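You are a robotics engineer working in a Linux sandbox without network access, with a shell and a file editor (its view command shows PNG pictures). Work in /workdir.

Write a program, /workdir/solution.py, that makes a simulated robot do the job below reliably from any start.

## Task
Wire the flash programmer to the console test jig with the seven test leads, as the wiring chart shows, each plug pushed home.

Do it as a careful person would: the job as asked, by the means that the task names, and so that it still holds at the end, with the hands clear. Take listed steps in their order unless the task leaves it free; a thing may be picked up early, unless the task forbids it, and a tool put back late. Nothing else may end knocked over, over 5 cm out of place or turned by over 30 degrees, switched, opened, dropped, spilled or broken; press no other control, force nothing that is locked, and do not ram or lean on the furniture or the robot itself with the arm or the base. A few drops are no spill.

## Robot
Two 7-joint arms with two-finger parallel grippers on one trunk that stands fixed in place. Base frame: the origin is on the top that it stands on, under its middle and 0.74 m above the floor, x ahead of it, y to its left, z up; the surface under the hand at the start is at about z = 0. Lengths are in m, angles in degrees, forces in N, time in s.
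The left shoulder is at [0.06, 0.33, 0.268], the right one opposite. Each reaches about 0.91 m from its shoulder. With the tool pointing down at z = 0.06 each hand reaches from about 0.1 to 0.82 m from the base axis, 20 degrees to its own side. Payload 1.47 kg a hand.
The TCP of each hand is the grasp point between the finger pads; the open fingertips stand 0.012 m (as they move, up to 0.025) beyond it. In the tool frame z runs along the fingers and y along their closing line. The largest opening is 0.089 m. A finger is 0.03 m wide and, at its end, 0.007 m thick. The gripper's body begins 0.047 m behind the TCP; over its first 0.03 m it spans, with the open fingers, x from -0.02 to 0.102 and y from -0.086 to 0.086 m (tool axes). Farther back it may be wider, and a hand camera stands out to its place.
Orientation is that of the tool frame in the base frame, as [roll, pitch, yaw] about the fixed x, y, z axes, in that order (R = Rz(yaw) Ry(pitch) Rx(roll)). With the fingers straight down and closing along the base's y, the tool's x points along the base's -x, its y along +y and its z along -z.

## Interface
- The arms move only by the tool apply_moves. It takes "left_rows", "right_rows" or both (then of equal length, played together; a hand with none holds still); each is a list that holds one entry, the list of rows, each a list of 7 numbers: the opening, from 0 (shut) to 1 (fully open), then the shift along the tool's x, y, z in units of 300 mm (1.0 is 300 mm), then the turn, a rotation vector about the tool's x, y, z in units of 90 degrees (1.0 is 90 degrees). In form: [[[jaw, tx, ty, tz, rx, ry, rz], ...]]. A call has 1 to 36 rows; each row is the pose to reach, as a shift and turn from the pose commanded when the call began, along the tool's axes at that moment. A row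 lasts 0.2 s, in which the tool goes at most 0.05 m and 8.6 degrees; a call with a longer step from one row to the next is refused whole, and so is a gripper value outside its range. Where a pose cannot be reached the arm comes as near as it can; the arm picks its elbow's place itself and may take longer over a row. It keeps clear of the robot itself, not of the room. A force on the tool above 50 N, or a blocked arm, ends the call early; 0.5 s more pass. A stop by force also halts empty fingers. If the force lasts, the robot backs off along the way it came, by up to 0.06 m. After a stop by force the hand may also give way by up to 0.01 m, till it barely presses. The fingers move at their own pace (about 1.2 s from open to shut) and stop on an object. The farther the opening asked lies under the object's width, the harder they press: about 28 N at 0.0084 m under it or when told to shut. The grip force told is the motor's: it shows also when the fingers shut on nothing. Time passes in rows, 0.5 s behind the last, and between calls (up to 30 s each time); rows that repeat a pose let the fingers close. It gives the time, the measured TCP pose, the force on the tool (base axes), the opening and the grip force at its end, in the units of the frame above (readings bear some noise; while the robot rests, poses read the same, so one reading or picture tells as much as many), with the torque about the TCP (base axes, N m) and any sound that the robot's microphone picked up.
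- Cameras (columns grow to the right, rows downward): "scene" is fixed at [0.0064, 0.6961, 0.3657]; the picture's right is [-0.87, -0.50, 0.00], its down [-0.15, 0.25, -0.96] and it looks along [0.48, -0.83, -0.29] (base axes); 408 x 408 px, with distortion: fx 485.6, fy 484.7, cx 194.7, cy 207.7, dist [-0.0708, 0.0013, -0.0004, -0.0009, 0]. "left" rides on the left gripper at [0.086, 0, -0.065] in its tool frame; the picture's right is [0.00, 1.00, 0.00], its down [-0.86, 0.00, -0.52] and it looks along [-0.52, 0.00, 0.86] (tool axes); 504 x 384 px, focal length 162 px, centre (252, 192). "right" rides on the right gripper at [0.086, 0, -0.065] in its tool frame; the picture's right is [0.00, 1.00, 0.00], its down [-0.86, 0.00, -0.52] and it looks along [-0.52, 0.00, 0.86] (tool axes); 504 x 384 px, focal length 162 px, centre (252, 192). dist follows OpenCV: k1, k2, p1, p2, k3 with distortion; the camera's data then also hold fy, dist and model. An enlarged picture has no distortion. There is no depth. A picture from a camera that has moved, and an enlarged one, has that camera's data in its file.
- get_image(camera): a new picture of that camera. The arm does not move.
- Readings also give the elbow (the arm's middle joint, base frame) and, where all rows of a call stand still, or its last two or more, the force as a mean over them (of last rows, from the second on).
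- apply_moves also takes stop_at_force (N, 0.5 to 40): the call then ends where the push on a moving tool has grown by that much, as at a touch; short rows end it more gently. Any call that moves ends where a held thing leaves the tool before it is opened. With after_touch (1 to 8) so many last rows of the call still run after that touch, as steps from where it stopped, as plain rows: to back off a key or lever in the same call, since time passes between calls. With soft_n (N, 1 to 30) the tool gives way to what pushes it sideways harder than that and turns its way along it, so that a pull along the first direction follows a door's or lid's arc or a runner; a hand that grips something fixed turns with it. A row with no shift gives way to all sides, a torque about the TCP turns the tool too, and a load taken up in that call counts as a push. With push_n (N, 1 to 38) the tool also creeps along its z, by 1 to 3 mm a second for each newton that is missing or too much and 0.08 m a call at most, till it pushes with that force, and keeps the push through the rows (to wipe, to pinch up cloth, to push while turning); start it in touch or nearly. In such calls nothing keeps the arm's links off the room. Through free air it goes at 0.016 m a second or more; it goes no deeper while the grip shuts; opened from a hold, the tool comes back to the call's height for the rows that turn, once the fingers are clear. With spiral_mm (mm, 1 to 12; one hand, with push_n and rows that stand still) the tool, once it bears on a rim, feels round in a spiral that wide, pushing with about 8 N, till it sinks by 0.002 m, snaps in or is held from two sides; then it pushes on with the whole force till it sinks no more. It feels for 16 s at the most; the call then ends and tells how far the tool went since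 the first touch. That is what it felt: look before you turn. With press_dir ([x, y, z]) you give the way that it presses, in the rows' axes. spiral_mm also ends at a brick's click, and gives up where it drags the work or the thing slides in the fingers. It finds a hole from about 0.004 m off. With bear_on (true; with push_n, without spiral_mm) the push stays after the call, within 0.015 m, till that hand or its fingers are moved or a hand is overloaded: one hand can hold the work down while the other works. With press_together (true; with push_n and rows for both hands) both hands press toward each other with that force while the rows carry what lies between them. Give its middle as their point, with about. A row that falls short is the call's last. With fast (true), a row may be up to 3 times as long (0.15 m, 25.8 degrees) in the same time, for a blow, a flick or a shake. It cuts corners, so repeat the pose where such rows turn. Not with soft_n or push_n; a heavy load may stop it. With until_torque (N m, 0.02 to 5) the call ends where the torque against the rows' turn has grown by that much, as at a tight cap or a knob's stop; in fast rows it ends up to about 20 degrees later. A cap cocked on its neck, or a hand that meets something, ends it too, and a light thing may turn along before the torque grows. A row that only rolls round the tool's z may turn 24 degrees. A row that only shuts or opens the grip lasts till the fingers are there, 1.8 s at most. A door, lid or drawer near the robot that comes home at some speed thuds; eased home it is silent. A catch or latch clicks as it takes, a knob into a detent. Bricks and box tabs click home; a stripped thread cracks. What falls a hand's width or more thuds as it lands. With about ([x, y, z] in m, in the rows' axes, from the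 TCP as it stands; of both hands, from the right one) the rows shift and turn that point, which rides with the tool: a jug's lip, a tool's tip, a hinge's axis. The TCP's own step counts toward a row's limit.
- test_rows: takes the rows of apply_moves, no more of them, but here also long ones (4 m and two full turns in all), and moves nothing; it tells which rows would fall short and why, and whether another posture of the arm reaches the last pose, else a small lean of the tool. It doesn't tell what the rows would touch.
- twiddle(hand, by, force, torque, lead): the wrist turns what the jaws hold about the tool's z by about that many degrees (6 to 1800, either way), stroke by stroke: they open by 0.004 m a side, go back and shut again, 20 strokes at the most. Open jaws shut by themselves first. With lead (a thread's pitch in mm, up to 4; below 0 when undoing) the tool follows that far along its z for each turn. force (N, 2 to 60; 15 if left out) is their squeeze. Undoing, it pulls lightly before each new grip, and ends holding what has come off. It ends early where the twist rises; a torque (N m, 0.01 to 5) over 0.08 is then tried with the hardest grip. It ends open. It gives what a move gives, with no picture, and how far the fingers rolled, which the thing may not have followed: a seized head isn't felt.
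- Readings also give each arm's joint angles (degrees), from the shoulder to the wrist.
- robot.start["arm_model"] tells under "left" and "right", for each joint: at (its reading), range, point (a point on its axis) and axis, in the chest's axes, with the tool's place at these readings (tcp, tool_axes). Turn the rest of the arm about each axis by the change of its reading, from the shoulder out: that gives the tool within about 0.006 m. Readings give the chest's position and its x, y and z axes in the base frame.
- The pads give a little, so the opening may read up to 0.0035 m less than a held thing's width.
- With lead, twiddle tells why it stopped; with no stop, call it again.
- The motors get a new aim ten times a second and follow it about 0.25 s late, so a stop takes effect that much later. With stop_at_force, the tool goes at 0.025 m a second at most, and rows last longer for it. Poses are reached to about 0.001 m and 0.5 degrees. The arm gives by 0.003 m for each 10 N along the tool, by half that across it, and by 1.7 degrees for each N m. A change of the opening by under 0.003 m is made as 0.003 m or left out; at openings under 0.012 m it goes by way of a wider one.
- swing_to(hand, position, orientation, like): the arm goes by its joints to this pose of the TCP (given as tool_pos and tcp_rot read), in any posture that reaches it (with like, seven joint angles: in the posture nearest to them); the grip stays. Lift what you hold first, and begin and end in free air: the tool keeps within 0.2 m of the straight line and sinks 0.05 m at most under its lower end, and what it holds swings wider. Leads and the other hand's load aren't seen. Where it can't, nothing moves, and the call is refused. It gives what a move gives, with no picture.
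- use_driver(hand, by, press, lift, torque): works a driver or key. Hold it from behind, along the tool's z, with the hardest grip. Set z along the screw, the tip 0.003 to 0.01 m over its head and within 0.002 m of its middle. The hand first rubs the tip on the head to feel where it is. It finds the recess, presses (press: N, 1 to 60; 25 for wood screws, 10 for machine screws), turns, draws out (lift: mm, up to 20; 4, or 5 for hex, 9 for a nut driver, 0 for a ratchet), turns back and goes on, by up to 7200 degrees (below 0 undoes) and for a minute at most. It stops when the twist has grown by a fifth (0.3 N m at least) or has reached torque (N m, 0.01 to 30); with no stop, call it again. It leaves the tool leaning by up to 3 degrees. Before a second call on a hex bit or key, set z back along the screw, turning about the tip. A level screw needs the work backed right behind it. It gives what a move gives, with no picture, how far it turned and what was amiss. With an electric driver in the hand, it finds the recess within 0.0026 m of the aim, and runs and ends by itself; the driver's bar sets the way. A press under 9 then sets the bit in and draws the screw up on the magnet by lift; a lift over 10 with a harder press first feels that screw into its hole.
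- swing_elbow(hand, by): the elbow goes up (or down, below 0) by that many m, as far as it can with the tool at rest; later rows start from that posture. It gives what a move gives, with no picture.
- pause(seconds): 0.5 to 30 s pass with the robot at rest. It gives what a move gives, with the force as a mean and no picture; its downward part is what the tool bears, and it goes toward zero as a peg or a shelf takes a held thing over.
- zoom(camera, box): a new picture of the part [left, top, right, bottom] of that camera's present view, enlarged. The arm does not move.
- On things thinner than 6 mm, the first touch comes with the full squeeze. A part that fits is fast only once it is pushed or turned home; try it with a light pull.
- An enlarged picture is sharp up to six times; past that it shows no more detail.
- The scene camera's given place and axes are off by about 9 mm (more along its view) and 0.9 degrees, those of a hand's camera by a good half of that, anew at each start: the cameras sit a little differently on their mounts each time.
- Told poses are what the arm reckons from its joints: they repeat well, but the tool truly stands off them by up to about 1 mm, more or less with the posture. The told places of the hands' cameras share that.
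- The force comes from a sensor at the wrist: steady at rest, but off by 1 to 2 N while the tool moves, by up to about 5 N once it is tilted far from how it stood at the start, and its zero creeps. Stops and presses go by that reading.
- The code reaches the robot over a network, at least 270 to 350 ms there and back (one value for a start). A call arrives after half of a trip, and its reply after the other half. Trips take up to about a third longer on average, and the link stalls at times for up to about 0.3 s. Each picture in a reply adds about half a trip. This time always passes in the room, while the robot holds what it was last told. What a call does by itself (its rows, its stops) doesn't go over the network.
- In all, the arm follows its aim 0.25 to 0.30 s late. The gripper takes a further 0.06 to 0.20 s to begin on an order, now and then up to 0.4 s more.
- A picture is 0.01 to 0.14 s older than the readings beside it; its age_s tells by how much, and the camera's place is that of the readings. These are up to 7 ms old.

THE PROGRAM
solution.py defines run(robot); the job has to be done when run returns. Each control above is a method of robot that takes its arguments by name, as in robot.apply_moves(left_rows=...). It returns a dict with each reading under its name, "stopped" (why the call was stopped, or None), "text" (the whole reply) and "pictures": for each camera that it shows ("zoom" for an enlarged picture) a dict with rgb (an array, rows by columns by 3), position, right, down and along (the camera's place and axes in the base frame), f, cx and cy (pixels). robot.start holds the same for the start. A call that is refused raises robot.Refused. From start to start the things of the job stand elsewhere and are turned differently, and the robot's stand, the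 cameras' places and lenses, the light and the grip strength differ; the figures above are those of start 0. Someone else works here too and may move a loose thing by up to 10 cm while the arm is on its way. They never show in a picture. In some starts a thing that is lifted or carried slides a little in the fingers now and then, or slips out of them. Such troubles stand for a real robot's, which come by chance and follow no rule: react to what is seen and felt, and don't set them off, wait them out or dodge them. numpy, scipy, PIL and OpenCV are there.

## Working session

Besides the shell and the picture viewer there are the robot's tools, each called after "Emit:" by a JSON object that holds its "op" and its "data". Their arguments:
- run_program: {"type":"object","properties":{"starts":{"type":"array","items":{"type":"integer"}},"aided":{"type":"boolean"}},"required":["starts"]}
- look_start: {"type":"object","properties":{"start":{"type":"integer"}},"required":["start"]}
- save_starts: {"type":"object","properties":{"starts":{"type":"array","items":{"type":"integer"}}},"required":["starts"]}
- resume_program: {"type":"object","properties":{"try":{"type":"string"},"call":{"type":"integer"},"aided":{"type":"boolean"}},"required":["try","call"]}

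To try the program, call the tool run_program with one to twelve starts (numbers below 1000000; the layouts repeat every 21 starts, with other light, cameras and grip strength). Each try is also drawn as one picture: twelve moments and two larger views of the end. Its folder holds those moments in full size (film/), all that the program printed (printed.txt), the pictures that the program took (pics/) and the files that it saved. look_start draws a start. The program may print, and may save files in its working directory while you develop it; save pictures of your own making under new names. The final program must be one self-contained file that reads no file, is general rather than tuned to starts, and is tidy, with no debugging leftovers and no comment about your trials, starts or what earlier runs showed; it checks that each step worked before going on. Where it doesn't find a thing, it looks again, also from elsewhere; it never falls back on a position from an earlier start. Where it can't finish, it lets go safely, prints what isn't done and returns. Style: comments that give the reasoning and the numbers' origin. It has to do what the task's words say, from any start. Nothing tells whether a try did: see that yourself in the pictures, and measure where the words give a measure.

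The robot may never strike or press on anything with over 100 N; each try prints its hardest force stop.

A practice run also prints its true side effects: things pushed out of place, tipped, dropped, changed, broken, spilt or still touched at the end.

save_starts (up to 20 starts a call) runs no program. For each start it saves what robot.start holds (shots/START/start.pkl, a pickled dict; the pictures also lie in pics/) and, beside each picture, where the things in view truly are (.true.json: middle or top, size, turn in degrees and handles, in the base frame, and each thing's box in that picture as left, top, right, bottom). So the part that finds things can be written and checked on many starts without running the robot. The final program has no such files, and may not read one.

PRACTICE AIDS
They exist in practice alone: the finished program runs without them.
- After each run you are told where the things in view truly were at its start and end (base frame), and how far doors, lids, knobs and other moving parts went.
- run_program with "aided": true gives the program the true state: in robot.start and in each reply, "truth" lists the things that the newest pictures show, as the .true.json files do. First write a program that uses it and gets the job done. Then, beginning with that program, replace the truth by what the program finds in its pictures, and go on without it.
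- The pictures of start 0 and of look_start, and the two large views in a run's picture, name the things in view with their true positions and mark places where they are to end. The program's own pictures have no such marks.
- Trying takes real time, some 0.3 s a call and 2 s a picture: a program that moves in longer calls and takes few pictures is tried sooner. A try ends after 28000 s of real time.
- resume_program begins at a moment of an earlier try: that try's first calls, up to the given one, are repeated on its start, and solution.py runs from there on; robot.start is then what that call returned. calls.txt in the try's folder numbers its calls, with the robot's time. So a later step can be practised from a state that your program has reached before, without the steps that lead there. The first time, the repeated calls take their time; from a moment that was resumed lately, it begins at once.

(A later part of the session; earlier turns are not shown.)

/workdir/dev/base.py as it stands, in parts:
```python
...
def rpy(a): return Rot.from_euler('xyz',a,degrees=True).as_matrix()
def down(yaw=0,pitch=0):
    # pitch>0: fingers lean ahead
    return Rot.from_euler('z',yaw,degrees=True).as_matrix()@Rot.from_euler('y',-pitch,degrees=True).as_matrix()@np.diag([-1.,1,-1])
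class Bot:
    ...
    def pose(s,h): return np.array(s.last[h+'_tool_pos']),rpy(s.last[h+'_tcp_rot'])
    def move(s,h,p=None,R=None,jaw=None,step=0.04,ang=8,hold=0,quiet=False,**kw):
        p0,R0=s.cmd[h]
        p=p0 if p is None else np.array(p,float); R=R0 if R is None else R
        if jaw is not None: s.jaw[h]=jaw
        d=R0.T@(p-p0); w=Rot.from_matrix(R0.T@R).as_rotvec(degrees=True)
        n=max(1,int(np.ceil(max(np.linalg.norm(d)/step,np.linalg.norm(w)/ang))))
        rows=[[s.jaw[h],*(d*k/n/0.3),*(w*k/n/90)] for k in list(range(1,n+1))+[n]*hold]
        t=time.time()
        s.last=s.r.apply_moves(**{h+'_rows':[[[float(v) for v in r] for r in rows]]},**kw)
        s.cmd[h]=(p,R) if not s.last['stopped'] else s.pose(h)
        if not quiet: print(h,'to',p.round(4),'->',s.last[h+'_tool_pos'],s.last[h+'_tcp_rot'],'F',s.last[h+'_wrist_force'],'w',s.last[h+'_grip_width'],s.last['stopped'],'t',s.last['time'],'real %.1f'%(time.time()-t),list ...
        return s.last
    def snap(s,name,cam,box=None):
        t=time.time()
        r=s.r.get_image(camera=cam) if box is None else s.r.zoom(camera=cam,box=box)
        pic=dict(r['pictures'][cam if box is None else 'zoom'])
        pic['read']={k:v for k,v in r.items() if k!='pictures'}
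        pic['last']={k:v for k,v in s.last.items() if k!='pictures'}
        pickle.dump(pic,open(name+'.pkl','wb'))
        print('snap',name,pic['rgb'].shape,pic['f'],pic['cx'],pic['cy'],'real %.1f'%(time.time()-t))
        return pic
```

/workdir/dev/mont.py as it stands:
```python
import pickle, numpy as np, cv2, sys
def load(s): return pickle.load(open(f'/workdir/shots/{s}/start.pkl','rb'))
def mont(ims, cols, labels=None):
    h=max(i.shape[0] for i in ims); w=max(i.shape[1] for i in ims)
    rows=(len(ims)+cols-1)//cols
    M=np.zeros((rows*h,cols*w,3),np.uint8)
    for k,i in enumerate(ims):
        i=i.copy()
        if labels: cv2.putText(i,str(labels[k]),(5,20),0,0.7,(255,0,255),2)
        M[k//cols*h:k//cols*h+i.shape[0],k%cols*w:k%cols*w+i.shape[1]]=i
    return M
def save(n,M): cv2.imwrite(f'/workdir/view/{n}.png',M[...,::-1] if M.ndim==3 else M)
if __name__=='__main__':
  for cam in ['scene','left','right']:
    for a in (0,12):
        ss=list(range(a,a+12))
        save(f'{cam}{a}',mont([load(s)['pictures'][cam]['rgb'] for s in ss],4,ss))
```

```bash
cd /workdir; ls -R runs/003_start0 | head -70; cut -c1-600 runs/003_start0/printed.txt | head -40; cat runs/003_start0/calls.txt | cut -c1-200
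```

```text
runs/003_start0:
a.pkl
az.pkl
azz.pkl
b.pkl
bz.pkl
c.pkl
calls.txt
cfull.pkl
cz.pkl
d.pkl
dz.pkl
e.pkl
ez.pkl
film
film.png
pics
printed.txt
s.pkl
solution.py
sz.pkl

runs/003_start0/film:
00_0s.png
01_5s.png
02_5s.png
03_13s.png
04_13s.png
05_19s.png
06_19s.png
07_26s.png
08_26s.png
09_27s.png
10_27s.png
11_28s.png

runs/003_start0/pics:
000_left.json
000_left.png
000_right.json
000_right.png
000_scene.json
000_scene.png
004_left.json
004_left.png
005_zoom.json
005_zoom.png
006_zoom.json
006_zoom.png
008_left.json
008_left.png
009_zoom.json
009_zoom.png
012_left.json
012_left.png
013_zoom.json
013_zoom.png
014_zoom.json
014_zoom.png
018_right.json
018_right.png
019_zoom.json
019_zoom.png
022_right.json
022_right.png
023_zoom.json
023_zoom.png
024_scene.json
024_scene.png
025_zoom.json
right to [ 0.3  -0.35  0.25] -> [0.3225, -0.323, 0.2583] [179.6, 0.7, -179.5] F [0.5, 0.8, 0.6] w 0.0889 stopped in row 5 (right hand): the arm was blocked; the commanded pose is now the measured one t 2.8 real 2.6 []
time: 2.8
left_tool_pos: [0.5386, 0.085, 0.3426]
left_tcp_rot: [-180.0, 0.0, -180.0]
left_wrist_force: [0.3, -0.3, -0.2]
left_ft_torque: [0.03, 0.03, -0.01]
left_grip_width: 0.0889
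left_gripper_force: 0.0
left_joint angles: [48.7, 13.3, -25.6, 83.0, 5.7, 84.9, -156.7]
left_elbow: [0.1519, 0.2592, 0.542]
right_tool_pos: [0.3225, -0.323, 0.2583]
right_tcp_rot: [179.6, 0.7, -179.5]
right_wrist_force: [0.5, 0.8, 0.6]
right_ft_torque: [-0.08, 0.04, 0.0]
right_grip_width: 0.0889
right_gripper_force: 0.1
right_joint angles: [58.4, -61.5, -38.6, 146.1, -33.3, 88.5, -142.4]
right_elbow: [-0.0368, -0.5499, 0.444]
right joints allow a turn about the tool's z of: [360.0, -80.0]
the right forearm leant on something, up to 173 N
chest position: [-0.0001, -0.0004, 0.268]
chest axes: [[1.0, 0.0, -0.0001], [0.0, 1.0, 0.0002], [0.0001, -0.0002, 1.0]]
hardest press of base, trunk or arm so far: 167 N
stops so far: 1
stopped in row 5 (right hand): the arm was blocked; the commanded pose is now the measured one
dict_keys(['stopped', 'text', 'time', 'left_tool_pos', 'left_tcp_rot', 'left_wrist_force', 'left_ft_torque', 'left_grip_width', 'left_gripper_force', 'left_joint angles', 'left_elbow', 'right_tool_pos', 'right_tcp_rot', 'right_wrist_force', 'right_ft_torque', 'right_grip_width', 'right_gripper_force', 'right_joint angles', 'right_elbow', "right joints allow a turn about the tool's z of", 'the right forearm leant on something, up to 173 N', 'chest position', 'chest axes', 'hardest press of base, trunk or arm so far', 'stops so far', 'stopped in row 5 (right hand)', 'truth', 'pictures'])
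left to [0.42 0.05 0.06] -> [0.4204, 0.0497, 0.0597] [-180.0, 0.0, -179.9] F [-0.4, -0.2, 0.0] w 0.0889 None t 5.2 real 2.7 []
snap a (384, 504, 3) 162.0 252.0 192.0 real 2.2
{'stopped': None, 'text': 'taken', 'taken': '', 'truth': [{'name': 'black test lead', 'centre': [0.336, -0.068, 0.002], 'corners': [[0.335, 0.14, 0.006], [0.335, -0.276, 0.006], [0.335, -0.276, 0.006], [0.335, 0.14, 0.006]], 'top_z': 0.006}, {'name': 'black test plug', 'centre': [0.335, 0.162, 0.006], 'size': [0.011, 0.011, 0.048], 'yaw': 96.0, 'tilt': 90, 'foot_top_z': [0.0, 0.011]}, {'name': 'black test plug', 'centre': [0.335, -0.298, 0.006], 'size': [0.011, 0.011, 0.048], 'yaw': 73.0, 'tilt': 90, 'foot_top_z': [0.0, 0.011]}, {'name': 'red test lead', 'centre': [0.223, 0.019, 0.003], 'corne
snap az (384, 504, 3) 324.1 252.0 192.0 real 2.2
snap azz (384, 504, 3) 972.2 252.0 192.0 real 1.0
left to [ 0.42 -0.2   0.1 ] -> [0.4202, -0.1978, 0.0992] [180.0, 24.7, -180.0] F [0.7, -1.1, 0.4] w 0.0133 None t 8.9 real 2.7 []
snap b (384, 504, 3) 162.0 252.0 192.0 real 1.3
snap bz (384, 504, 3) 324.1 252.0 192.0 real 1.5
left to [0.335 0.162 0.05 ] -> [0.334, 0.1643, 0.0494] [179.7, -0.3, -90.0] F [0.2, 0.1, -0.3] w 0.0262 None t 13.2 real 3.6 []
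snap c (384, 504, 3) 162.0 252.0 192.0 real 2.2
snap cz (384, 504, 3) 648.2 252.0 248.0 real 1.1
snap cfull (384, 504, 3) 162.0 252.0 192.0 real 1.6
left to [0.335 0.    0.15 ] -> [0.3347, 0.002, 0.1501] [180.0, -0.2, -179.8] F [0.1, -0.1, -0.2] w 0.0103 None t 18.8 real 3.9 []
right to [ 0.335 -0.14   0.15 ] -> [0.3228, -0.3186, 0.2569] [179.2, 1.6, -177.9] F [-0.8, -0.1, 0.0] w 0.0889 stopped in row 2 (right hand): the arm was blocked (forearm on something outside); the commanded pose is now the measured one t 20.8 real 3.1 []
1 2.8 s apply_moves
2 5.2 s apply_moves
3 5.6 s get_image
4 6.0 s zoom
5 6.5 s zoom
6 8.9 s apply_moves
7 9.2 s get_image
8 9.7 s zoom
9 13.2 s apply_moves
10 13.6 s get_image
11 14.0 s zoom
12 14.5 s zoom
13 18.8 s apply_moves
14 20.8 s apply_moves
15 21.1 s get_image
16 21.6 s zoom
17 25.9 s apply_moves
18 26.1 s get_image
19 26.6 s zoom
20 27.1 s get_image
21 27.6 s zoom
```

View /workdir/runs/003_start0/film.png

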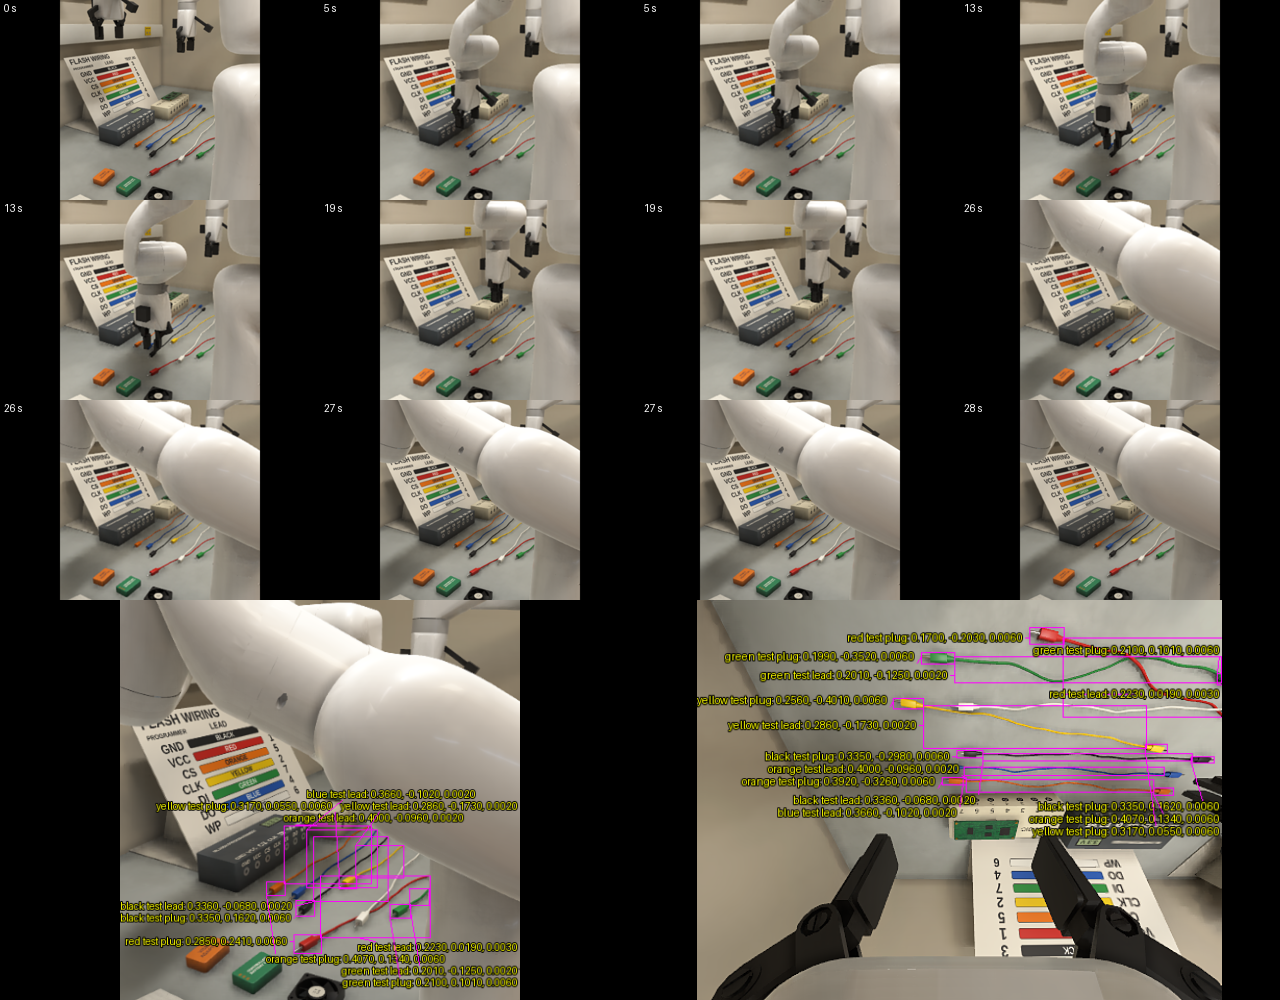

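```bash
cd /workdir; cat > dev/v.py <<'E'
import sys,pickle; sys.path.insert(0,'/workdir/dev')
from mont import *
run=sys.argv[1]; cols=int(sys.argv[2]); ns=sys.argv[3:]
save('v',mont([pickle.load(open(f'/workdir/runs/{run}/{n}.pkl','rb'))['rgb'] for n in ns],cols,ns))
E
python3 dev/v.py 003_start0 3 a az azz b bz c cz cfull sz; cat runs/003_start0/pics/013_zoom.json runs/003_start0/pics/012_left.json
```

```text
{"position": [0.3344, 0.0776, 0.1141], "right": [-1.0, 0.0, 0.0045], "down": [0.0024, 0.8569, 0.5154], "along": [-0.0039, 0.5154, -0.8569], "f": 648.2, "cx": 252.0, "cy": 248.0, "age_s": 0.04}{"position": [0.3343, 0.0777, 0.1141], "right": [-1.0, -0.0008, 0.0048], "down": [0.0019, 0.8572, 0.5149], "along": [-0.0045, 0.5149, -0.8572], "f": 162.0, "cx": 252.0, "cy": 192.0, "age_s": 0.013}
```

View /workdir/view/v.png

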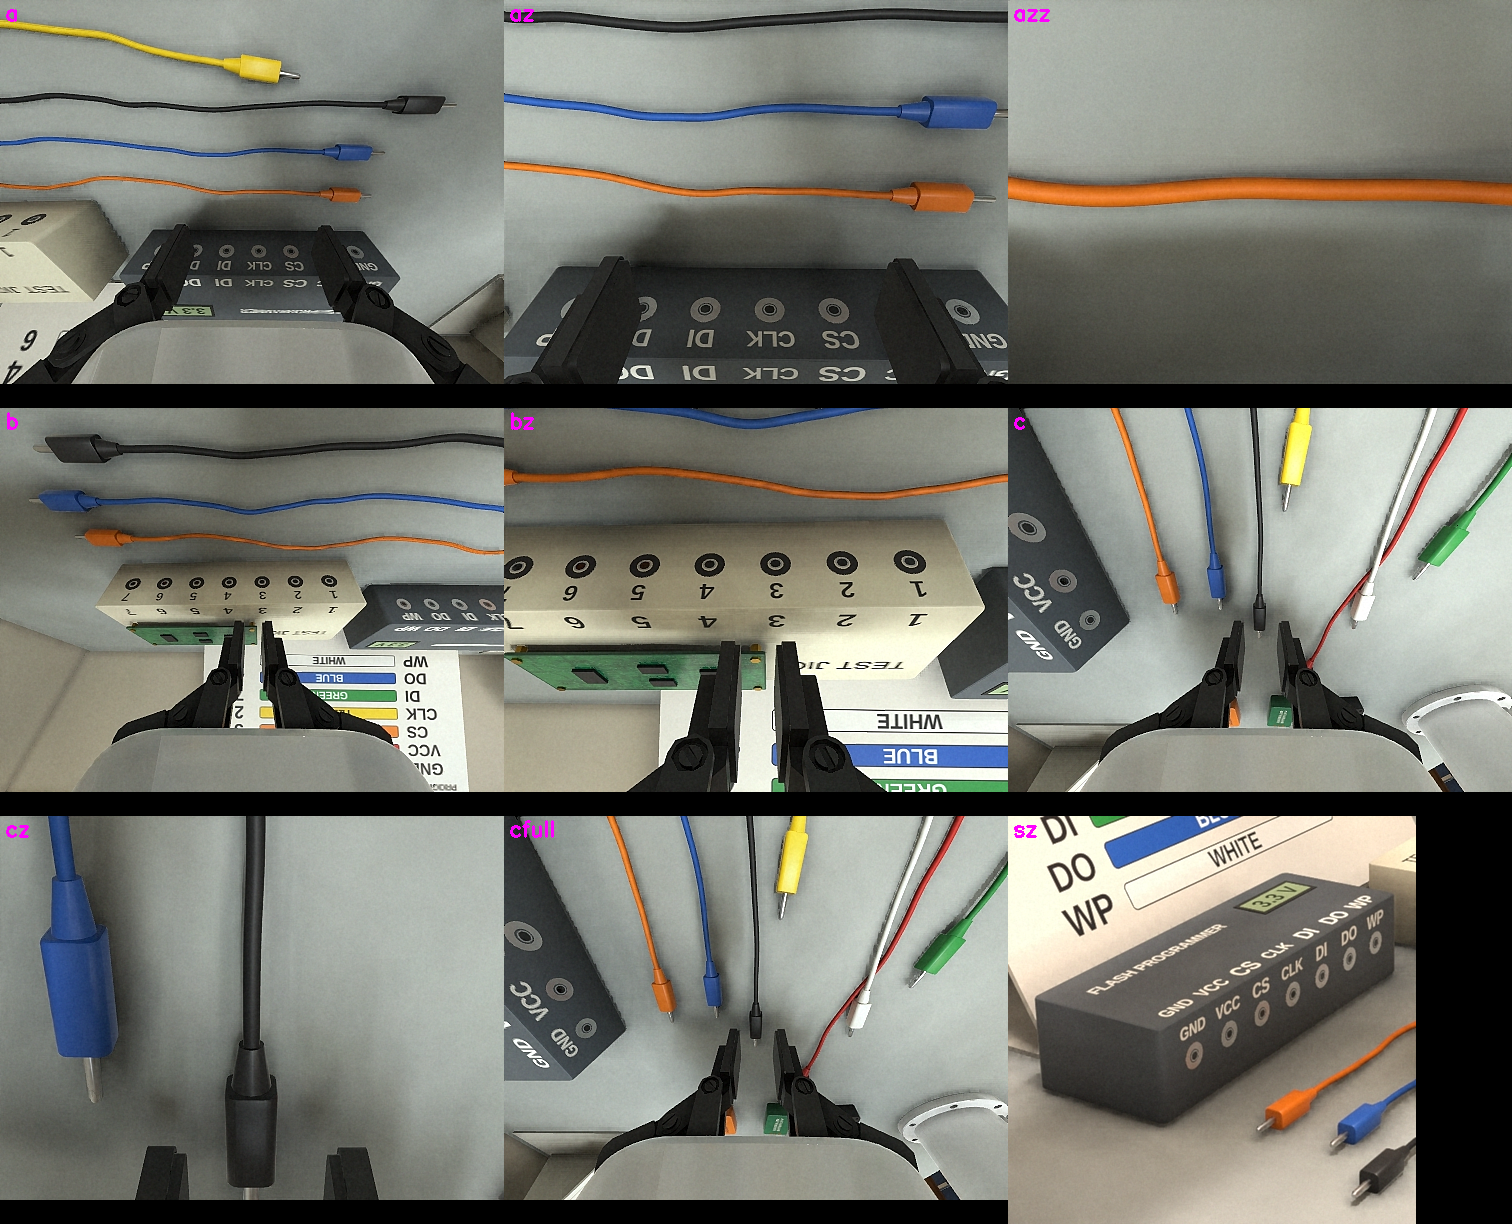

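```bash
cd /workdir; cat > dev/kin.py <<'E'
import numpy as np, pickle
from scipy.spatial.transform import Rotation as Rot
class Kin:
    def __init__(s,start,h):
        m=start['arm_model'][h]; c=np.array(start['chest position'])
        s.q0=np.array(m['at']); s.P=np.array(m['point'])+c; s.A=np.array(m['axis']); s.A/=np.linalg.norm(s.A,axis=1)[:,None]
        s.tcp=np.array(m['tcp'])+c; s.R0=np.array(m['tool_axes']).T; s.lim=np.array(m['range'])
    def fk(s,q):
        R=np.eye(3); t=np.zeros(3); P=[];A=[]
        Rs=Rot.from_rotvec(s.A*np.radians(q-s.q0)[:,None]).as_matrix()
        for i in range(7):
            P.append(R@s.P[i]+t); A.append(R@s.A[i])
            t=t+R@(s.P[i]-Rs[i]@s.P[i]); R=R@Rs[i]
        return R@s.tcp+t,R@s.R0,np.array(P),np.array(A)
    def ik(s,q,p,R,it=30):
        q=np.array(q,float)
        for _ in range(it):
            p0,R0,P,A=s.fk(q)
            e=np.r_[p-p0,Rot.from_matrix(R@R0.T).as_rotvec()]
            if np.linalg.norm(e)<1e-5: break
            J=np.vstack([np.cross(A,p0-P).T,A.T])
            q+=np.degrees(J.T@np.linalg.solve(J@J.T+1e-4*np.eye(6),e))
        return q
if __name__=='__main__':
    np.set_printoptions(precision=4,suppress=True,linewidth=150)
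    d=pickle.load(open('shots/0/start.pkl','rb'))
    from base import rpy
    k=Kin(d,'right'); print(k.fk(np.zeros(7)))
    print(Kin(d,'left').fk(np.zeros(7)))
    prev=d
    for n in 'a b c d e'.split():
        r=pickle.load(open(f'runs/003_start0/{n}.pkl','rb'))['last']
        for h in('left','right'):
            k=Kin(d,h); q=np.array(prev[h+'_joint angles'])
            p0,R0=np.array(prev[h+'_tool_pos']),rpy(prev[h+'_tcp_rot']); p1,R1=np.array(r[h+'_tool_pos']),rpy(r[h+'_tcp_rot'])
            w=Rot.from_matrix(R0.T@R1).as_rotvec()
            for u in np.linspace(0,1,20): q=k.ik(q,p0+(p1-p0)*u,R0@Rot.from_rotvec(w*u).as_matrix())
            print(n,h,q.round(1),r[h+'_joint angles'],k.fk(np.array(r[h+'_joint angles']))[0]-p1,r[h+'_elbow'])
        prev=r
E
PYTHONPATH=dev python3 dev/kin.py
```

```text
Traceback (most recent call last):
  File "/workdir/dev/kin.py", line 27, in <module>
    from base import rpy
  File "/workdir/dev/base.py", line 1, in <module>
    import numpy as np, cv2, pickle, time
ModuleNotFoundError: No module named 'cv2'
```

```bash
cd /workdir; echo $PYTHONPATH; python3 dev/kin.py; ls $PYTHONPATH
```

```text
(array([-0.041 , -0.3301,  1.1502]), array([[-1.    ,  0.0001,  0.    ],
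       [-0.0001, -1.    , -0.    ],
       [ 0.    , -0.    ,  1.    ]]), array([[ 0.0599, -0.3301,  0.268 ],
       [ 0.0599, -0.3301,  0.268 ],
       [ 0.06  , -0.3301,  0.561 ],
       [ 0.1124, -0.3301,  0.561 ],
       [ 0.0349, -0.3301,  0.9035],
       [ 0.0349, -0.3301,  0.9035],
       [-0.0411, -0.3301,  1.0004]]), array([[ 0.    ,  0.    ,  1.    ],
       [-0.    ,  1.    ,  0.    ],
       [ 0.    , -0.0001,  1.    ],
       [-0.0001,  1.    ,  0.    ],
       [-0.0001,  0.    ,  1.    ],
       [-0.0001,  1.    , -0.    ],
       [ 0.    , -0.    ,  1.    ]]))
(array([-0.0412,  0.3298,  1.1504]), array([[-1.    ,  0.0001, -0.    ],
       [-0.0001, -1.    , -0.0001],
       [-0.    , -0.0001,  1.    ]]), array([[ 0.0599,  0.3299,  0.268 ],
       [ 0.0599,  0.3299,  0.268 ],
       [ 0.0599,  0.3298,  0.561 ],
       [ 0.1124,  0.3299,  0.561 ],
       [ 0.0348,  0.3299,  0.9035],
       [ 0.0348,  0.3299,  0.9035],
       [-0.0412,  0.3299,  1.0006]]), array([[ 0.    ,  0.    , -1.    ],
       [-0.    ,  1.    ,  0.    ],
       [ 0.0001,  0.    , -1.    ],
       [ 0.    ,  1.    ,  0.    ],
       [-0.    , -0.    , -1.    ],
       [-0.0001,  1.    ,  0.    ],
       [ 0.    ,  0.0001, -1.    ]]))
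a left [  57.1   14.2  -19.1  131.1    7.9   35.7 -147.8] [56.7, 14.2, -18.7, 131.1, 7.7, 35.6, -147.6] [ 0.0003 -0.0002 -0.    ] [0.14, 0.2391, 0.54]
a right [  59.5  -62.   -39.1  145.9  -34.    89.1 -141.5] [58.2, -61.3, -38.5, 146.1, -33.2, 88.4, -142.5] [-0.0003 -0.0002 -0.    ] [-0.0371, -0.5489, 0.4449]
b left [  81.6   35.9  -24.5   98.2  -12.8   37.5 -107.8] [81.8, 35.9, -24.8, 98.2, -12.6, 37.5, -107.9] [0.0005 0.0005 0.    ] [0.1121, 0.1251, 0.477]
b right [  58.3  -61.2  -38.5  146.   -33.2   88.4 -142.5] [58.2, -61.3, -38.5, 146.1, -33.2, 88.5, -142.5] [-0.0006 -0.0004 -0.0001] [-0.0371, -0.5489, 0.4449]
c left [ 77.8  -9.7 -49.8 158.9 -14.9  28.3 -48.4] [78.3, -9.8, -50.3, 158.9, -15.1, 28.3, -48.2] [-0.     -0.0005  0.0001] [0.0961, 0.3549, 0.562]
c right [  58.3  -61.2  -38.5  146.   -33.2   88.4 -142.5] [58.3, -61.3, -38.5, 146.1, -33.2, 88.4, -142.5] [-0.0003  0.0002 -0.    ] [-0.0371, -0.5489, 0.4449]
d left [ 102.9   -3.1  -52.5  132.7   -3.1   49.3 -127.4] [97.6, -2.8, -47.4, 132.8, -2.5, 49.3, -127.9] [ 0.0002  0.0006 -0.0003] [0.0949, 0.3041, 0.5621]
d right [  58.6  -62.2  -38.4  147.   -33.7   87.5 -143.3] [56.3, -60.8, -37.4, 147.2, -32.3, 86.2, -145.0] [ 0.0003 -0.0004  0.0001] [-0.044, -0.544, 0.4471]
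e left [ 101.2   -3.2  -50.8  132.9   -3.4   49.1 -217.2] [146.8, -61.9, -79.4, 127.5, -61.5, 80.9, -175.3] [ 0.0001 -0.0003  0.0001] [0.3009, 0.4259, 0.4149]
```

```bash
cd /workdir; python3 - <<'E'
s=open('dev/base.py').read()
s=s.replace("p0,R0=s.cmd[h]\n","p0,R0=s.cmd[h] if not meas else s.pose(h)\n").replace("quiet=False,**kw","quiet=False,meas=True,**kw")
s=s.replace("        print('snap'","        if 0: print('snap'")
s+='''
    def swing(s,h,p,R,like=None):
        kw={} if like is None else dict(like=[float(v) for v in like])
        s.last=s.r.swing_to(hand=h,position=[float(v) for v in p],orientation=[float(v) for v in Rot.from_matrix(R).as_euler('xyz',degrees=True)],**kw)
        s.cmd[h]=s.pose(h)
        print('swing',h,s.last[h+'_tool_pos'],s.last[h+'_tcp_rot'],s.last[h+'_joint angles'],s.last[h+'_elbow'],s.last['stopped'],s.last['time'])
'''
open('dev/base.py','w').write(s)
E
cat dev/base.py > solution.py; cat >> solution.py <<'E'
def run(robot):
    b=Bot(robot)
    b.swing('right',[0.42,-0.22,0.25],down(),like=[30,-10,-15,120,-5,65,-160])
    B=[126,96,378,288]
    b.move('left',[0.40,0.2,0.25],down(0,0),jaw=0.3)
    for h,c in(('right',np.array([0.45,-0.2,0.02])),('left',np.array([0.47,0.05,0.02]))):
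        k=0
        for yaw,pitch,dist,z in [(0,0,0.02,0.09),(0,25,0.03,0.10),(25,10,0.03,0.09),(-35,10,0.03,0.09),(0,35,0.07,0.07),(0,0,0.06,0.05),(0,0,0.0,0.14)]:
            if h=='right' and yaw>0: yaw=12
            d=np.array([np.cos(np.radians(yaw)),np.sin(np.radians(yaw)),0])
            p=c-d*dist; p[2]=z
            r=b.move(h,p,down(yaw,pitch),jaw=0.3 if k!=5 else 1,hold=2 if k<5 else 6)
            print(r[h+'_joint angles'],r[h+'_elbow'])
            b.snap(f'{h}{k}',h,B); k+=1
        if h=='right': b.move(h,[0.42,-0.25,0.22],down(-20,0))
    h='left'
    b.move(h,[0.407,0.134,0.08],down(90),jaw=0.25,hold=2)
    b.snap('g0',h,[168,130,336,258])
    b.move(h,[0.407,0.129,0.04],down(90),hold=2)
    b.snap('g1',h,[168,130,336,258])
    r=b.move(h,[0.407,0.129,0.015],down(90),step=0.002,stop_at_force=3)
    print(r['text'])
    r=robot.pause(seconds=1); print(r['text']); b.last=r
    p,R=b.pose(h)
    b.move(h,p+[0,0,0.001],down(90),hold=2)
    b.snap('g2',h,[189,160,315,256])
    r=b.move(h,jaw=0,meas=False); print(r['text'])
    b.snap('g3',h,[189,160,315,256])
    b.move(h,[0.407,0.129,0.06],down(90))
    b.move(h,[0.41,0.075,0.045],down(0),hold=2)
    b.snap('g4',h,[189,160,315,256])
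    b.snap('g5',h)
    b.snap('g6','scene',[70,200,200,330])
E
```

```text
(no output)
```

Emit:
{"op": "run_program", "data": {"starts": [0]}}

```text
start 0: the program ran to its end; ended at 68 s after 46 calls; force stops 0; side effects: orange lead a is still touched; picture: runs/004_start0/film.png
truly, at the start (base frame, m): black test lead middle [0.336, -0.068, 0.002]; black test plug middle [0.335, 0.162, 0.006], turned 96.0 degrees; black test plug middle [0.335, -0.298, 0.006], turned 73.0 degrees; red test lead middle [0.223, 0.019, 0.003]; red test plug middle [0.285, 0.241, 0.006], turned 34.0 degrees; orange test lead middle [0.4, -0.096, 0.002]; orange test plug middle [0.407, 0.134, 0.006], turned 85.0 degrees; orange test plug middle [0.392, -0.326, 0.006], turned 99.0 degrees; yellow test lead middle [0.286, -0.173, 0.002]; yellow test plug middle [0.317, 0.055, 0.006], turned 61.0 degrees; yellow test plug middle [0.256, -0.401, 0.006], turned 83.0 degrees; green test lead middle [0.201, -0.125, 0.002]; green test plug middle [0.21, 0.101, 0.006], turned 106.0 degrees; blue test lead middle [0.366, -0.102, 0.002]; blue test plug middle [0.368, 0.128, 0.006], turned 102.0 degrees; blue test plug middle [0.363, -0.332, 0.006], turned 83.0 degrees
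truly, at the end (base frame, m): black test lead middle [0.336, -0.068, 0.002]; black test plug middle [0.335, 0.162, 0.006], turned 96.0 degrees; black test plug middle [0.335, -0.298, 0.006], turned 73.0 degrees; red test lead middle [0.223, 0.019, 0.003]; red test plug middle [0.285, 0.241, 0.006], turned 34.0 degrees; orange test lead middle [0.371, -0.1, 0.007]; orange test plug middle [0.414, 0.075, 0.024], turned -2.0 degrees; orange test plug middle [0.392, -0.325, 0.006], turned 4.0 degrees; yellow test lead middle [0.286, -0.173, 0.002]; yellow test plug middle [0.317, 0.055, 0.006], turned 61.0 degrees; yellow test plug middle [0.256, -0.401, 0.006], turned 83.0 degrees; green test lead middle [0.201, -0.125, 0.002]; green test plug middle [0.21, 0.101, 0.006], turned 106.0 degrees; green test plug middle [0.199, -0.352, 0.006], turned 89.0 degrees; blue test lead middle [0.366, -0.102, 0.002]; blue test plug middle [0.368, 0.128, 0.006], turned 106.0 degrees
.559]
left joints allow a turn about the tool's z of: [160.0, -240.0]
chest position: [-0.0001, -0.0001, 0.268]
chest axes: [[1.0, 0.0, 0.0], [0.0, 1.0, 0.0], [0.0, 0.0, 1.0]]
stopped in row 10 (left hand): the force on the tool changed by as much as was asked; the commanded pose now lies on the row's line, as far along as the tool got
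time: 57.9
left_tool_pos: [0.4074, 0.1296, 0.0255]
left_tcp_rot: [-179.8, 0.2, -89.8]
left_wrist_force: [-0.2, -0.1, 0.4]
left_mean force: [-0.08, -0.1, 0.4]
left_ft_torque: [0.0, -0.01, 0.0]
left_grip_width: 0.022
left_gripper_force: 0.0
left_joint angles: [9.8, 11.3, 19.2, 143.4, -9.0, 26.2, -53.0]
left_elbow: [0.161, 0.2949, 0.5459]
right_tool_pos: [0.4202, -0.2493, 0.2197]
right_tcp_rot: [-179.8, -0.1, 160.4]
right_wrist_force: [-0.1, -0.1, 0.1]
right_mean force: [-0.22, -0.04, 0.17]
right_ft_torque: [0.02, -0.01, 0.0]
right_grip_width: 0.0262
right_gripper_force: 0.0
right_joint angles: [38.2, -20.4, -23.5, 137.0, -9.1, 62.3, -140.0]
right_elbow: [0.0279, -0.382, 0.559]
chest position: [-0.0001, -0.0001, 0.268]
chest axes: [[1.0, 0.0, 0.0], [0.0, 1.0, 0.0], [0.0, 0.0, 1.0]]
left to [0.4074 0.1296 0.0265] -> [0.4077, 0.1293, 0.0266] [180.0, 0.1, -90.2] F [0.0, -0.2, 0.0] w 0.022 None t 59.4 real 1.6 []
left to [0.4074 0.1296 0.0265] -> [0.4076, 0.1293, 0.0264] [180.0, 0.1, -90.2] F [0.0, -0.1, -0.1] w 0.011 None t 61.3 real 2.4 []
time: 61.3
left_tool_pos: [0.4076, 0.1293, 0.0264]
left_tcp_rot: [180.0, 0.1, -90.2]
left_wrist_force: [0.0, -0.1, -0.1]
left_mean force: [0.06, -0.16, -0.05]
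left_ft_torque: [0.02, -0.01, -0.01]
left_grip_width: 0.011
left_gripper_force: 28.3
left_joint angles: [9.5, 11.2, 19.5, 143.2, -8.5, 26.5, -53.8]
left_elbow: [0.161, 0.2949, 0.5459]
right_tool_pos: [0.4202, -0.2493, 0.2197]
right_tcp_rot: [-179.8, -0.1, 160.4]
right_wrist_force: [-0.3, -0.1, 0.2]
right_mean force: [-0.18, -0.07, 0.13]
right_ft_torque: [0.02, -0.04, 0.0]
right_grip_width: 0.0262
right_gripper_force: 0.0
right_joint angles: [38.2, -20.4, -23.5, 137.0, -9.1, 62.3, -140.0]
right_elbow: [0.0279, -0.382, 0.559]
left joints allow a turn about the tool's z of: [160.0, -240.0]
chest position: [-0.0001, -0.0001, 0.268]
chest axes: [[1.0, 0.0, 0.0], [0.0, 1.0, 0.0], [0.0, 0.0, 1.0]]
left to [0.407 0.129 0.06 ] -> [0.4067, 0.129, 0.0603] [179.9, -0.3, -90.1] F [0.2, 0.0, 0.0] w 0.011 None t 62.8 real 2.5 []
left to [0.41  0.075 0.045] -> [0.41, 0.0752, 0.0446] [179.9, 0.0, -179.8] F [0.3, 0.0, 0.0] w 0.011 None t 66.5 real 13.2 []
```

```bash
cd /workdir; head -42 runs/004_start0/printed.txt | cut -c1-220; python3 dev/v.py 004_start0 4 g0 g1 g2 g3 g4 g5 g6 left0 left4 left5 right3 right6
```

```text
swing right [0.4198, -0.2202, 0.2495] [-179.8, -0.1, 180.0] [41.1, -20.2, -21.5, 132.1, -8.0, 67.2, -156.0] [0.0312, -0.3811, 0.5599] None 1.6
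left to [0.4  0.2  0.25] -> [0.3997, 0.1995, 0.2497] [180.0, 0.0, -179.8] F [0.1, -0.2, 0.5] w 0.0262 None t 3.8 real 2.5 []
right to [ 0.43 -0.2   0.09] -> [0.4299, -0.1996, 0.0896] [180.0, 0.3, -179.9] F [-0.1, 0.1, -0.3] w 0.027 None t 6.1 real 2.3 []
[42.8, -1.3, -23.4, 144.0, -0.9, 36.9, -159.9] [0.1048, -0.317, 0.5619]
right to [ 0.42 -0.2   0.1 ] -> [0.4201, -0.2, 0.1005] [179.8, 24.7, 179.5] F [0.1, -0.1, 0.1] w 0.027 None t 8.6 real 2.0 []
[26.1, -11.7, -10.7, 160.7, -51.4, 10.8, -115.2] [0.057, -0.343, 0.565]
right to [ 0.4207 -0.2062  0.09  ] -> [0.421, -0.2066, 0.09] [-180.0, 9.9, -167.6] F [0.1, -0.1, 0.0] w 0.027 None t 10.9 real 1.9 []
[45.9, -8.5, -28.2, 154.5, -12.2, 23.6, -164.1] [0.0793, -0.3461, 0.5651]
right to [ 0.4254 -0.1828  0.09  ] -> [0.426, -0.1824, 0.0897] [179.7, 10.0, 144.9] F [-0.2, 0.1, 0.0] w 0.027 None t 14.1 real 3.2 []
[42.0, -3.2, -17.6, 147.7, -18.3, 31.3, -105.2] [0.096, -0.3191, 0.5631]
right to [ 0.38 -0.2   0.07] -> [0.3795, -0.1996, 0.0707] [-179.9, 34.9, -179.9] F [0.1, 0.0, -0.2] w 0.027 None t 17.0 real 2.6 []
[29.6, -10.7, -11.4, 162.3, -114.0, 13.3, -51.4] [0.0621, -0.3409, 0.5652]
right to [ 0.39 -0.2   0.05] -> [0.3899, -0.2004, 0.0498] [-179.8, 0.1, 179.6] F [-0.1, 0.0, -0.1] w 0.0889 None t 20.6 real 3.1 []
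[46.6, -0.9, -25.2, 152.6, -1.3, 28.2, -157.1] [0.106, -0.3141, 0.5621]
right to [ 0.45 -0.2   0.14] -> [0.4499, -0.2003, 0.1401] [179.7, 0.0, -179.9] F [0.0, 0.3, 0.1] w 0.0262 None t 23.8 real 2.7 []
[44.3, -4.6, -25.9, 137.2, -2.4, 46.8, -159.9] [0.093, -0.3299, 0.5641]
right to [ 0.42 -0.25  0.22] -> [0.4199, -0.2495, 0.2198] [-179.9, 0.0, 160.3] F [0.0, 0.1, 0.2] w 0.0262 None t 25.8 real 1.6 []
left to [0.45 0.05 0.09] -> [0.45, 0.0497, 0.0906] [179.9, 0.2, 179.7] F [0.2, 0.0, 0.0] w 0.0262 None t 28.3 real 2.6 []
[53.0, 13.9, -17.5, 125.0, 5.8, 41.8, -148.7] [0.1441, 0.2451, 0.5408]
left to [0.44 0.05 0.1 ] -> [0.4399, 0.0503, 0.1] [-180.0, 24.9, -179.9] F [0.4, -0.9, 0.3] w 0.0262 None t 30.9 real 2.4 []
[65.1, 5.0, -27.2, 141.3, -42.6, 19.3, -102.8] [0.112, 0.275, 0.5562]
left to [0.4428 0.0373 0.09  ] -> [0.4429, 0.0374, 0.0896] [-180.0, 10.0, -155.0] F [0.0, -0.5, 0.7] w 0.0262 None t 33.5 real 2.5 []
[60.4, 12.5, -20.5, 128.9, -8.2, 35.6, -108.0] [0.1311, 0.2419, 0.5429]
left to [0.4454 0.0672 0.09  ] -> [0.4457, 0.0665, 0.0905] [-179.9, 9.8, 145.0] F [0.3, -0.2, -0.1] w 0.0262 None t 37.0 real 3.6 []
[5.1, 7.7, 28.7, 137.3, -7.4, 26.3, -175.4] [0.1419, 0.297, 0.5519]
left to [0.4  0.05 0.07] -> [0.4, 0.0508, 0.0698] [-179.7, 35.3, -179.9] F [0.6, -1.3, 0.5] w 0.0262 None t 39.9 real 2.8 []
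[26.9, 5.5, 16.2, 145.3, -86.6, 24.4, -57.2] [0.123, 0.2821, 0.5551]
left to [0.41 0.05 0.05] -> [0.4096, 0.0498, 0.0503] [-179.9, 0.1, -179.8] F [0.0, -0.1, 0.2] w 0.0885 None t 43.5 real 3.3 []
[10.5, 15.2, 27.7, 133.1, -12.7, 33.9, -131.8] [0.175, 0.2842, 0.5391]
left to [0.47 0.05 0.14] -> [0.4698, 0.0496, 0.1395] [179.9, 0.0, -180.0] F [-0.1, 0.0, -0.1] w 0.027 None t 46.6 real 3.0 []
[7.0, 12.6, 28.7, 118.5, -7.9, 50.7, -139.9] [0.1651, 0.292, 0.5439]
left to [0.407 0.134 0.08 ] -> [0.4076, 0.1339, 0.0806] [179.8, 0.0, -90.3] F [0.0, 0.0, 0.0] w 0.022 None t 50.7 real 4.0 []
left to [0.407 0.129 0.04 ] -> [0.4067, 0.1288, 0.0395] [179.8, 0.0, -89.8] F [0.2, 0.0, 0.1] w 0.022 None t 52.9 real 1.7 []
left to [0.407 0.129 0.015] -> [0.4074, 0.1296, 0.0255] [-179.8, 0.2, -89.9] F [-0.3, 0.0, 0.7] w 0.022 stopped in row 10 (left hand): the force on the tool changed by as much as was asked; the commanded pose now lies on
time: 56.1
left_tool_pos: [0.4074, 0.1296, 0.0255]
left_tcp_rot: [-179.8, 0.2, -89.9]
left_wrist_force: [-0.3, 0.0, 0.7]
left_ft_torque: [-0.01, -0.01, -0.01]
left_grip_width: 0.022
left_gripper_force: 0.4
left_joint angles: [9.8, 11.3, 19.3, 143.4, -9.0, 26.2, -53.1]
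```

View /workdir/view/v.png

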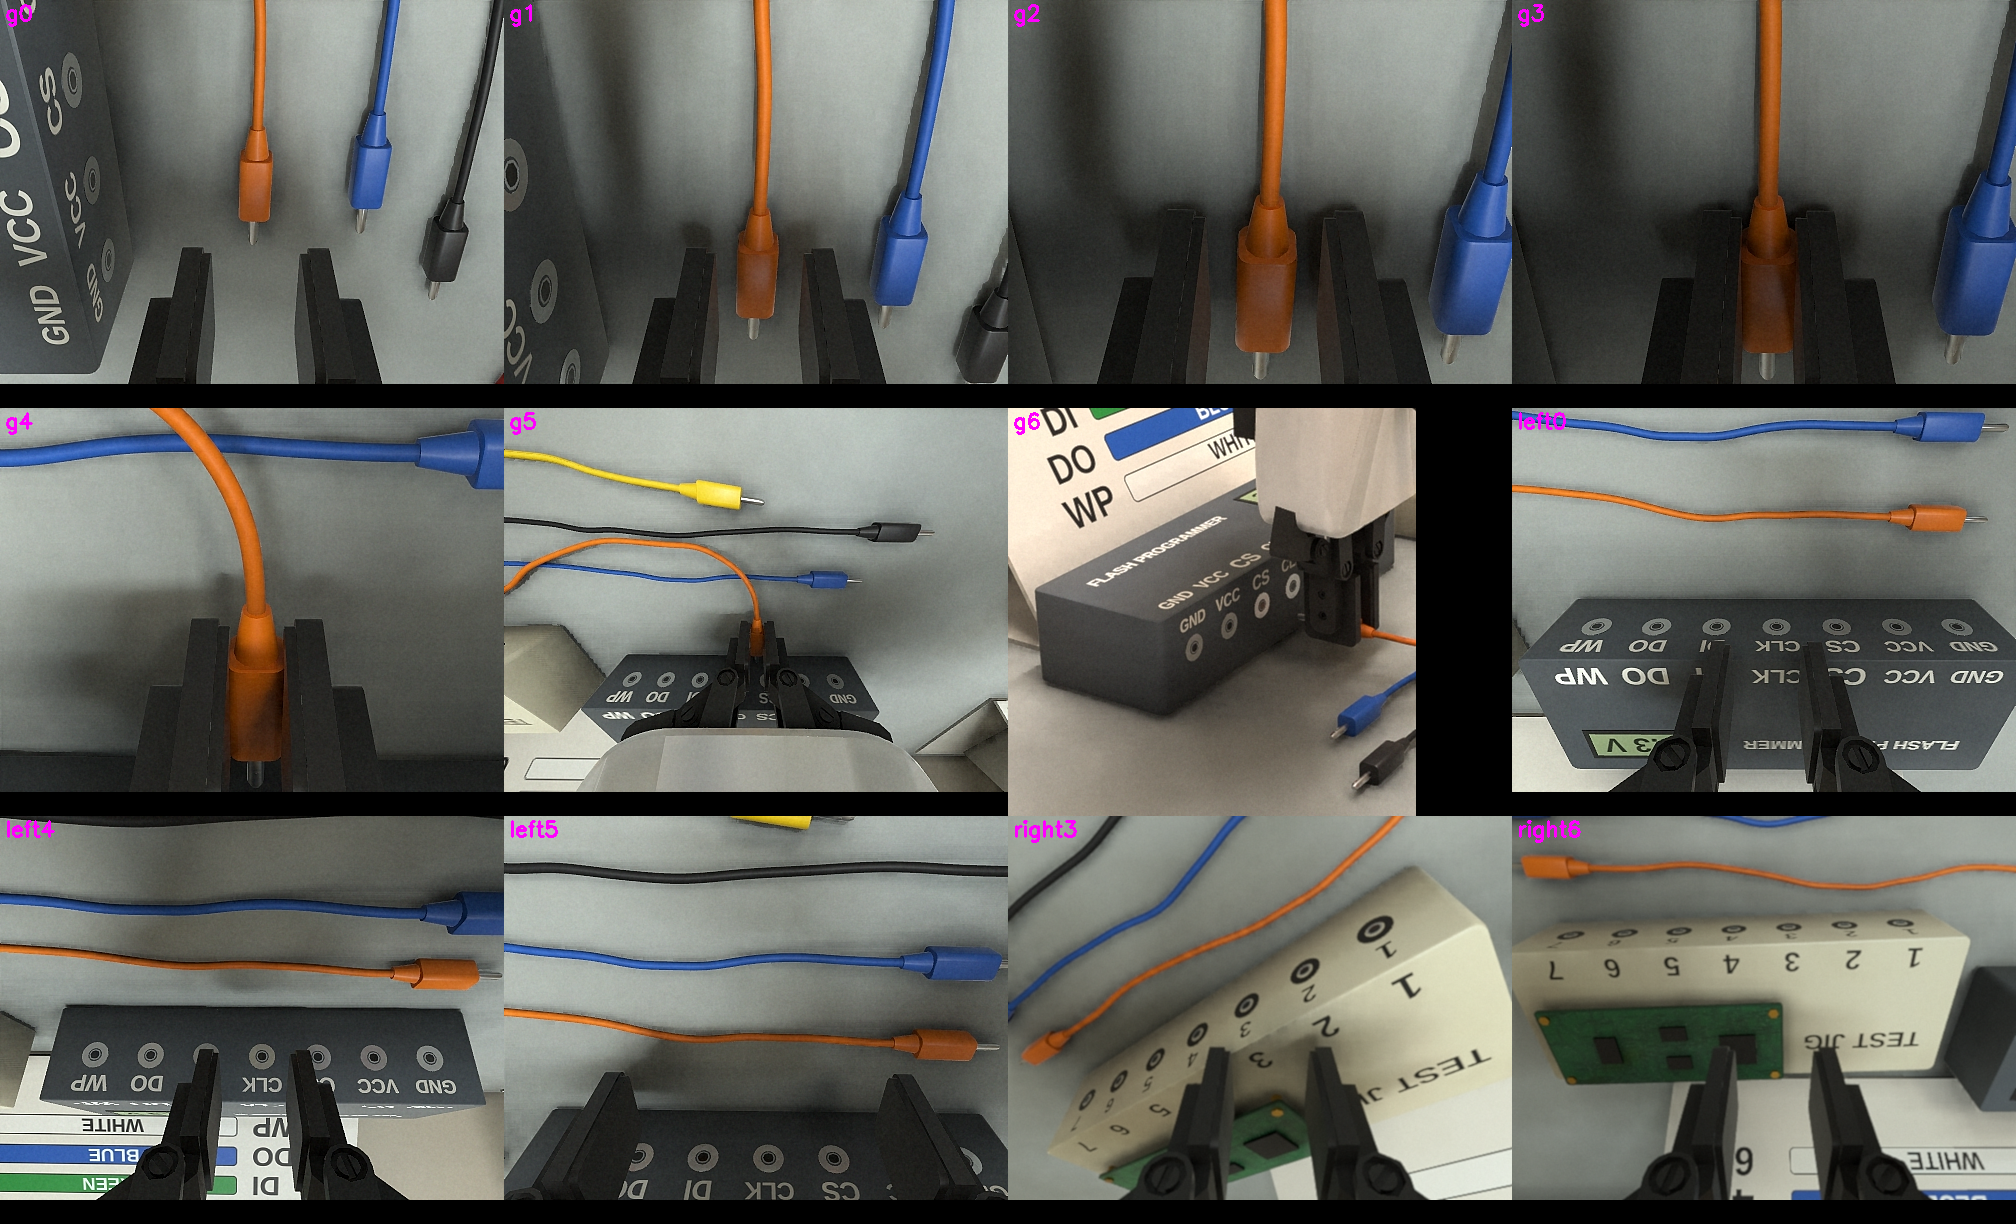

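```bash
cd /workdir; cat > dev/cam.py <<'E'
import numpy as np, cv2, pickle, sys
sys.path.insert(0,'/workdir/dev')
from mont import mont, save
from scipy.spatial.transform import Rotation as Rot
from scipy.optimize import least_squares
np.set_printoptions(precision=4,suppress=True,linewidth=160)
class View:
    def __init__(s,pic,m=np.zeros(6)):
        s.pic=pic; s.rgb=pic['rgb']
        R=Rot.from_matrix(np.column_stack([pic['right'],pic['down'],pic['along']])).as_matrix()
        s.p=np.array(pic['position'])+R@m[:3]; s.R=R@Rot.from_rotvec(m[3:6]).as_matrix()
        s.f=pic['f']*(1+(m[6] if len(m)>6 else 0)); s.c=np.array([pic['cx'],pic['cy']])-0.5
    def proj(s,X):
        c=(np.asarray(X)-s.p)@s.R
        return c[...,:2]/c[...,2:]*s.f+s.c
    def ray(s,uv):
        uv=np.asarray(uv,float); d=(uv-s.c)/s.f
        return np.concatenate([d,np.ones(d.shape[:-1]+(1,))],-1)@s.R.T
    def onz(s,uv,z):
        r=s.ray(uv); return s.p+r*((z-s.p[2])/r[...,2:])
    def sample(s,X,img=None):
        uv=s.proj(X).astype(np.float32)
        return cv2.remap(s.rgb if img is None else img,uv[...,0],uv[...,1],cv2.INTER_LINEAR)
def grid(o,u,v,a,b): return np.asarray(o)+np.asarray(a)[None,:,None]*np.asarray(u)+np.asarray(b)[:,None,None]*np.asarray(v)
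def L(run,n): return pickle.load(open(f'/workdir/runs/{run}/{n}.pkl','rb'))
E
cat > dev/c1.py <<'E'
from cam import *
run='004_start0'
def tri(obs):
    A=np.zeros((3,3));b=np.zeros(3)
    for v,uv in obs:
        r=v.ray(uv); r/=np.linalg.norm(r); M=np.eye(3)-np.outer(r,r); A+=M; b+=M@v.p
    return np.linalg.solve(A,b)
V={n:View(L(run,n)) for n in [f'{h}{k}' for h in('left','right') for k in range(7)]}
E={'left':[tri([(V['left0'],(445,219)),(V['left4'],(429,241))]),tri([(V['left0'],(85,218)),(V['left4'],(95,238))])],
'right':[tri([(V['right3'],(366,113)),(V['right6'],(388,107))]),tri([(V['right3'],(84,286)),(V['right6'],(58,119))])]}
print(E)
ims=[]
for h in E:
    a,b=E[h]; u=(b-a); u[2]=0; u/=np.linalg.norm(u)
    for k in range(7):
        ims.append(V[f'{h}{k}'].sample(grid((a+b)/2,u,[0,0,-1],np.arange(-.1,.1,.00025),np.arange(-.025,.025,.00025))))
save('v',mont(ims,2))
E
python3 dev/c1.py
```

```text
{'left': [array([0.4565, 0.1432, 0.0285]), array([ 0.4554, -0.0302,  0.0278])], 'right': [array([ 0.4151, -0.1254,  0.0318]), array([ 0.4249, -0.3054,  0.0296])]}
```

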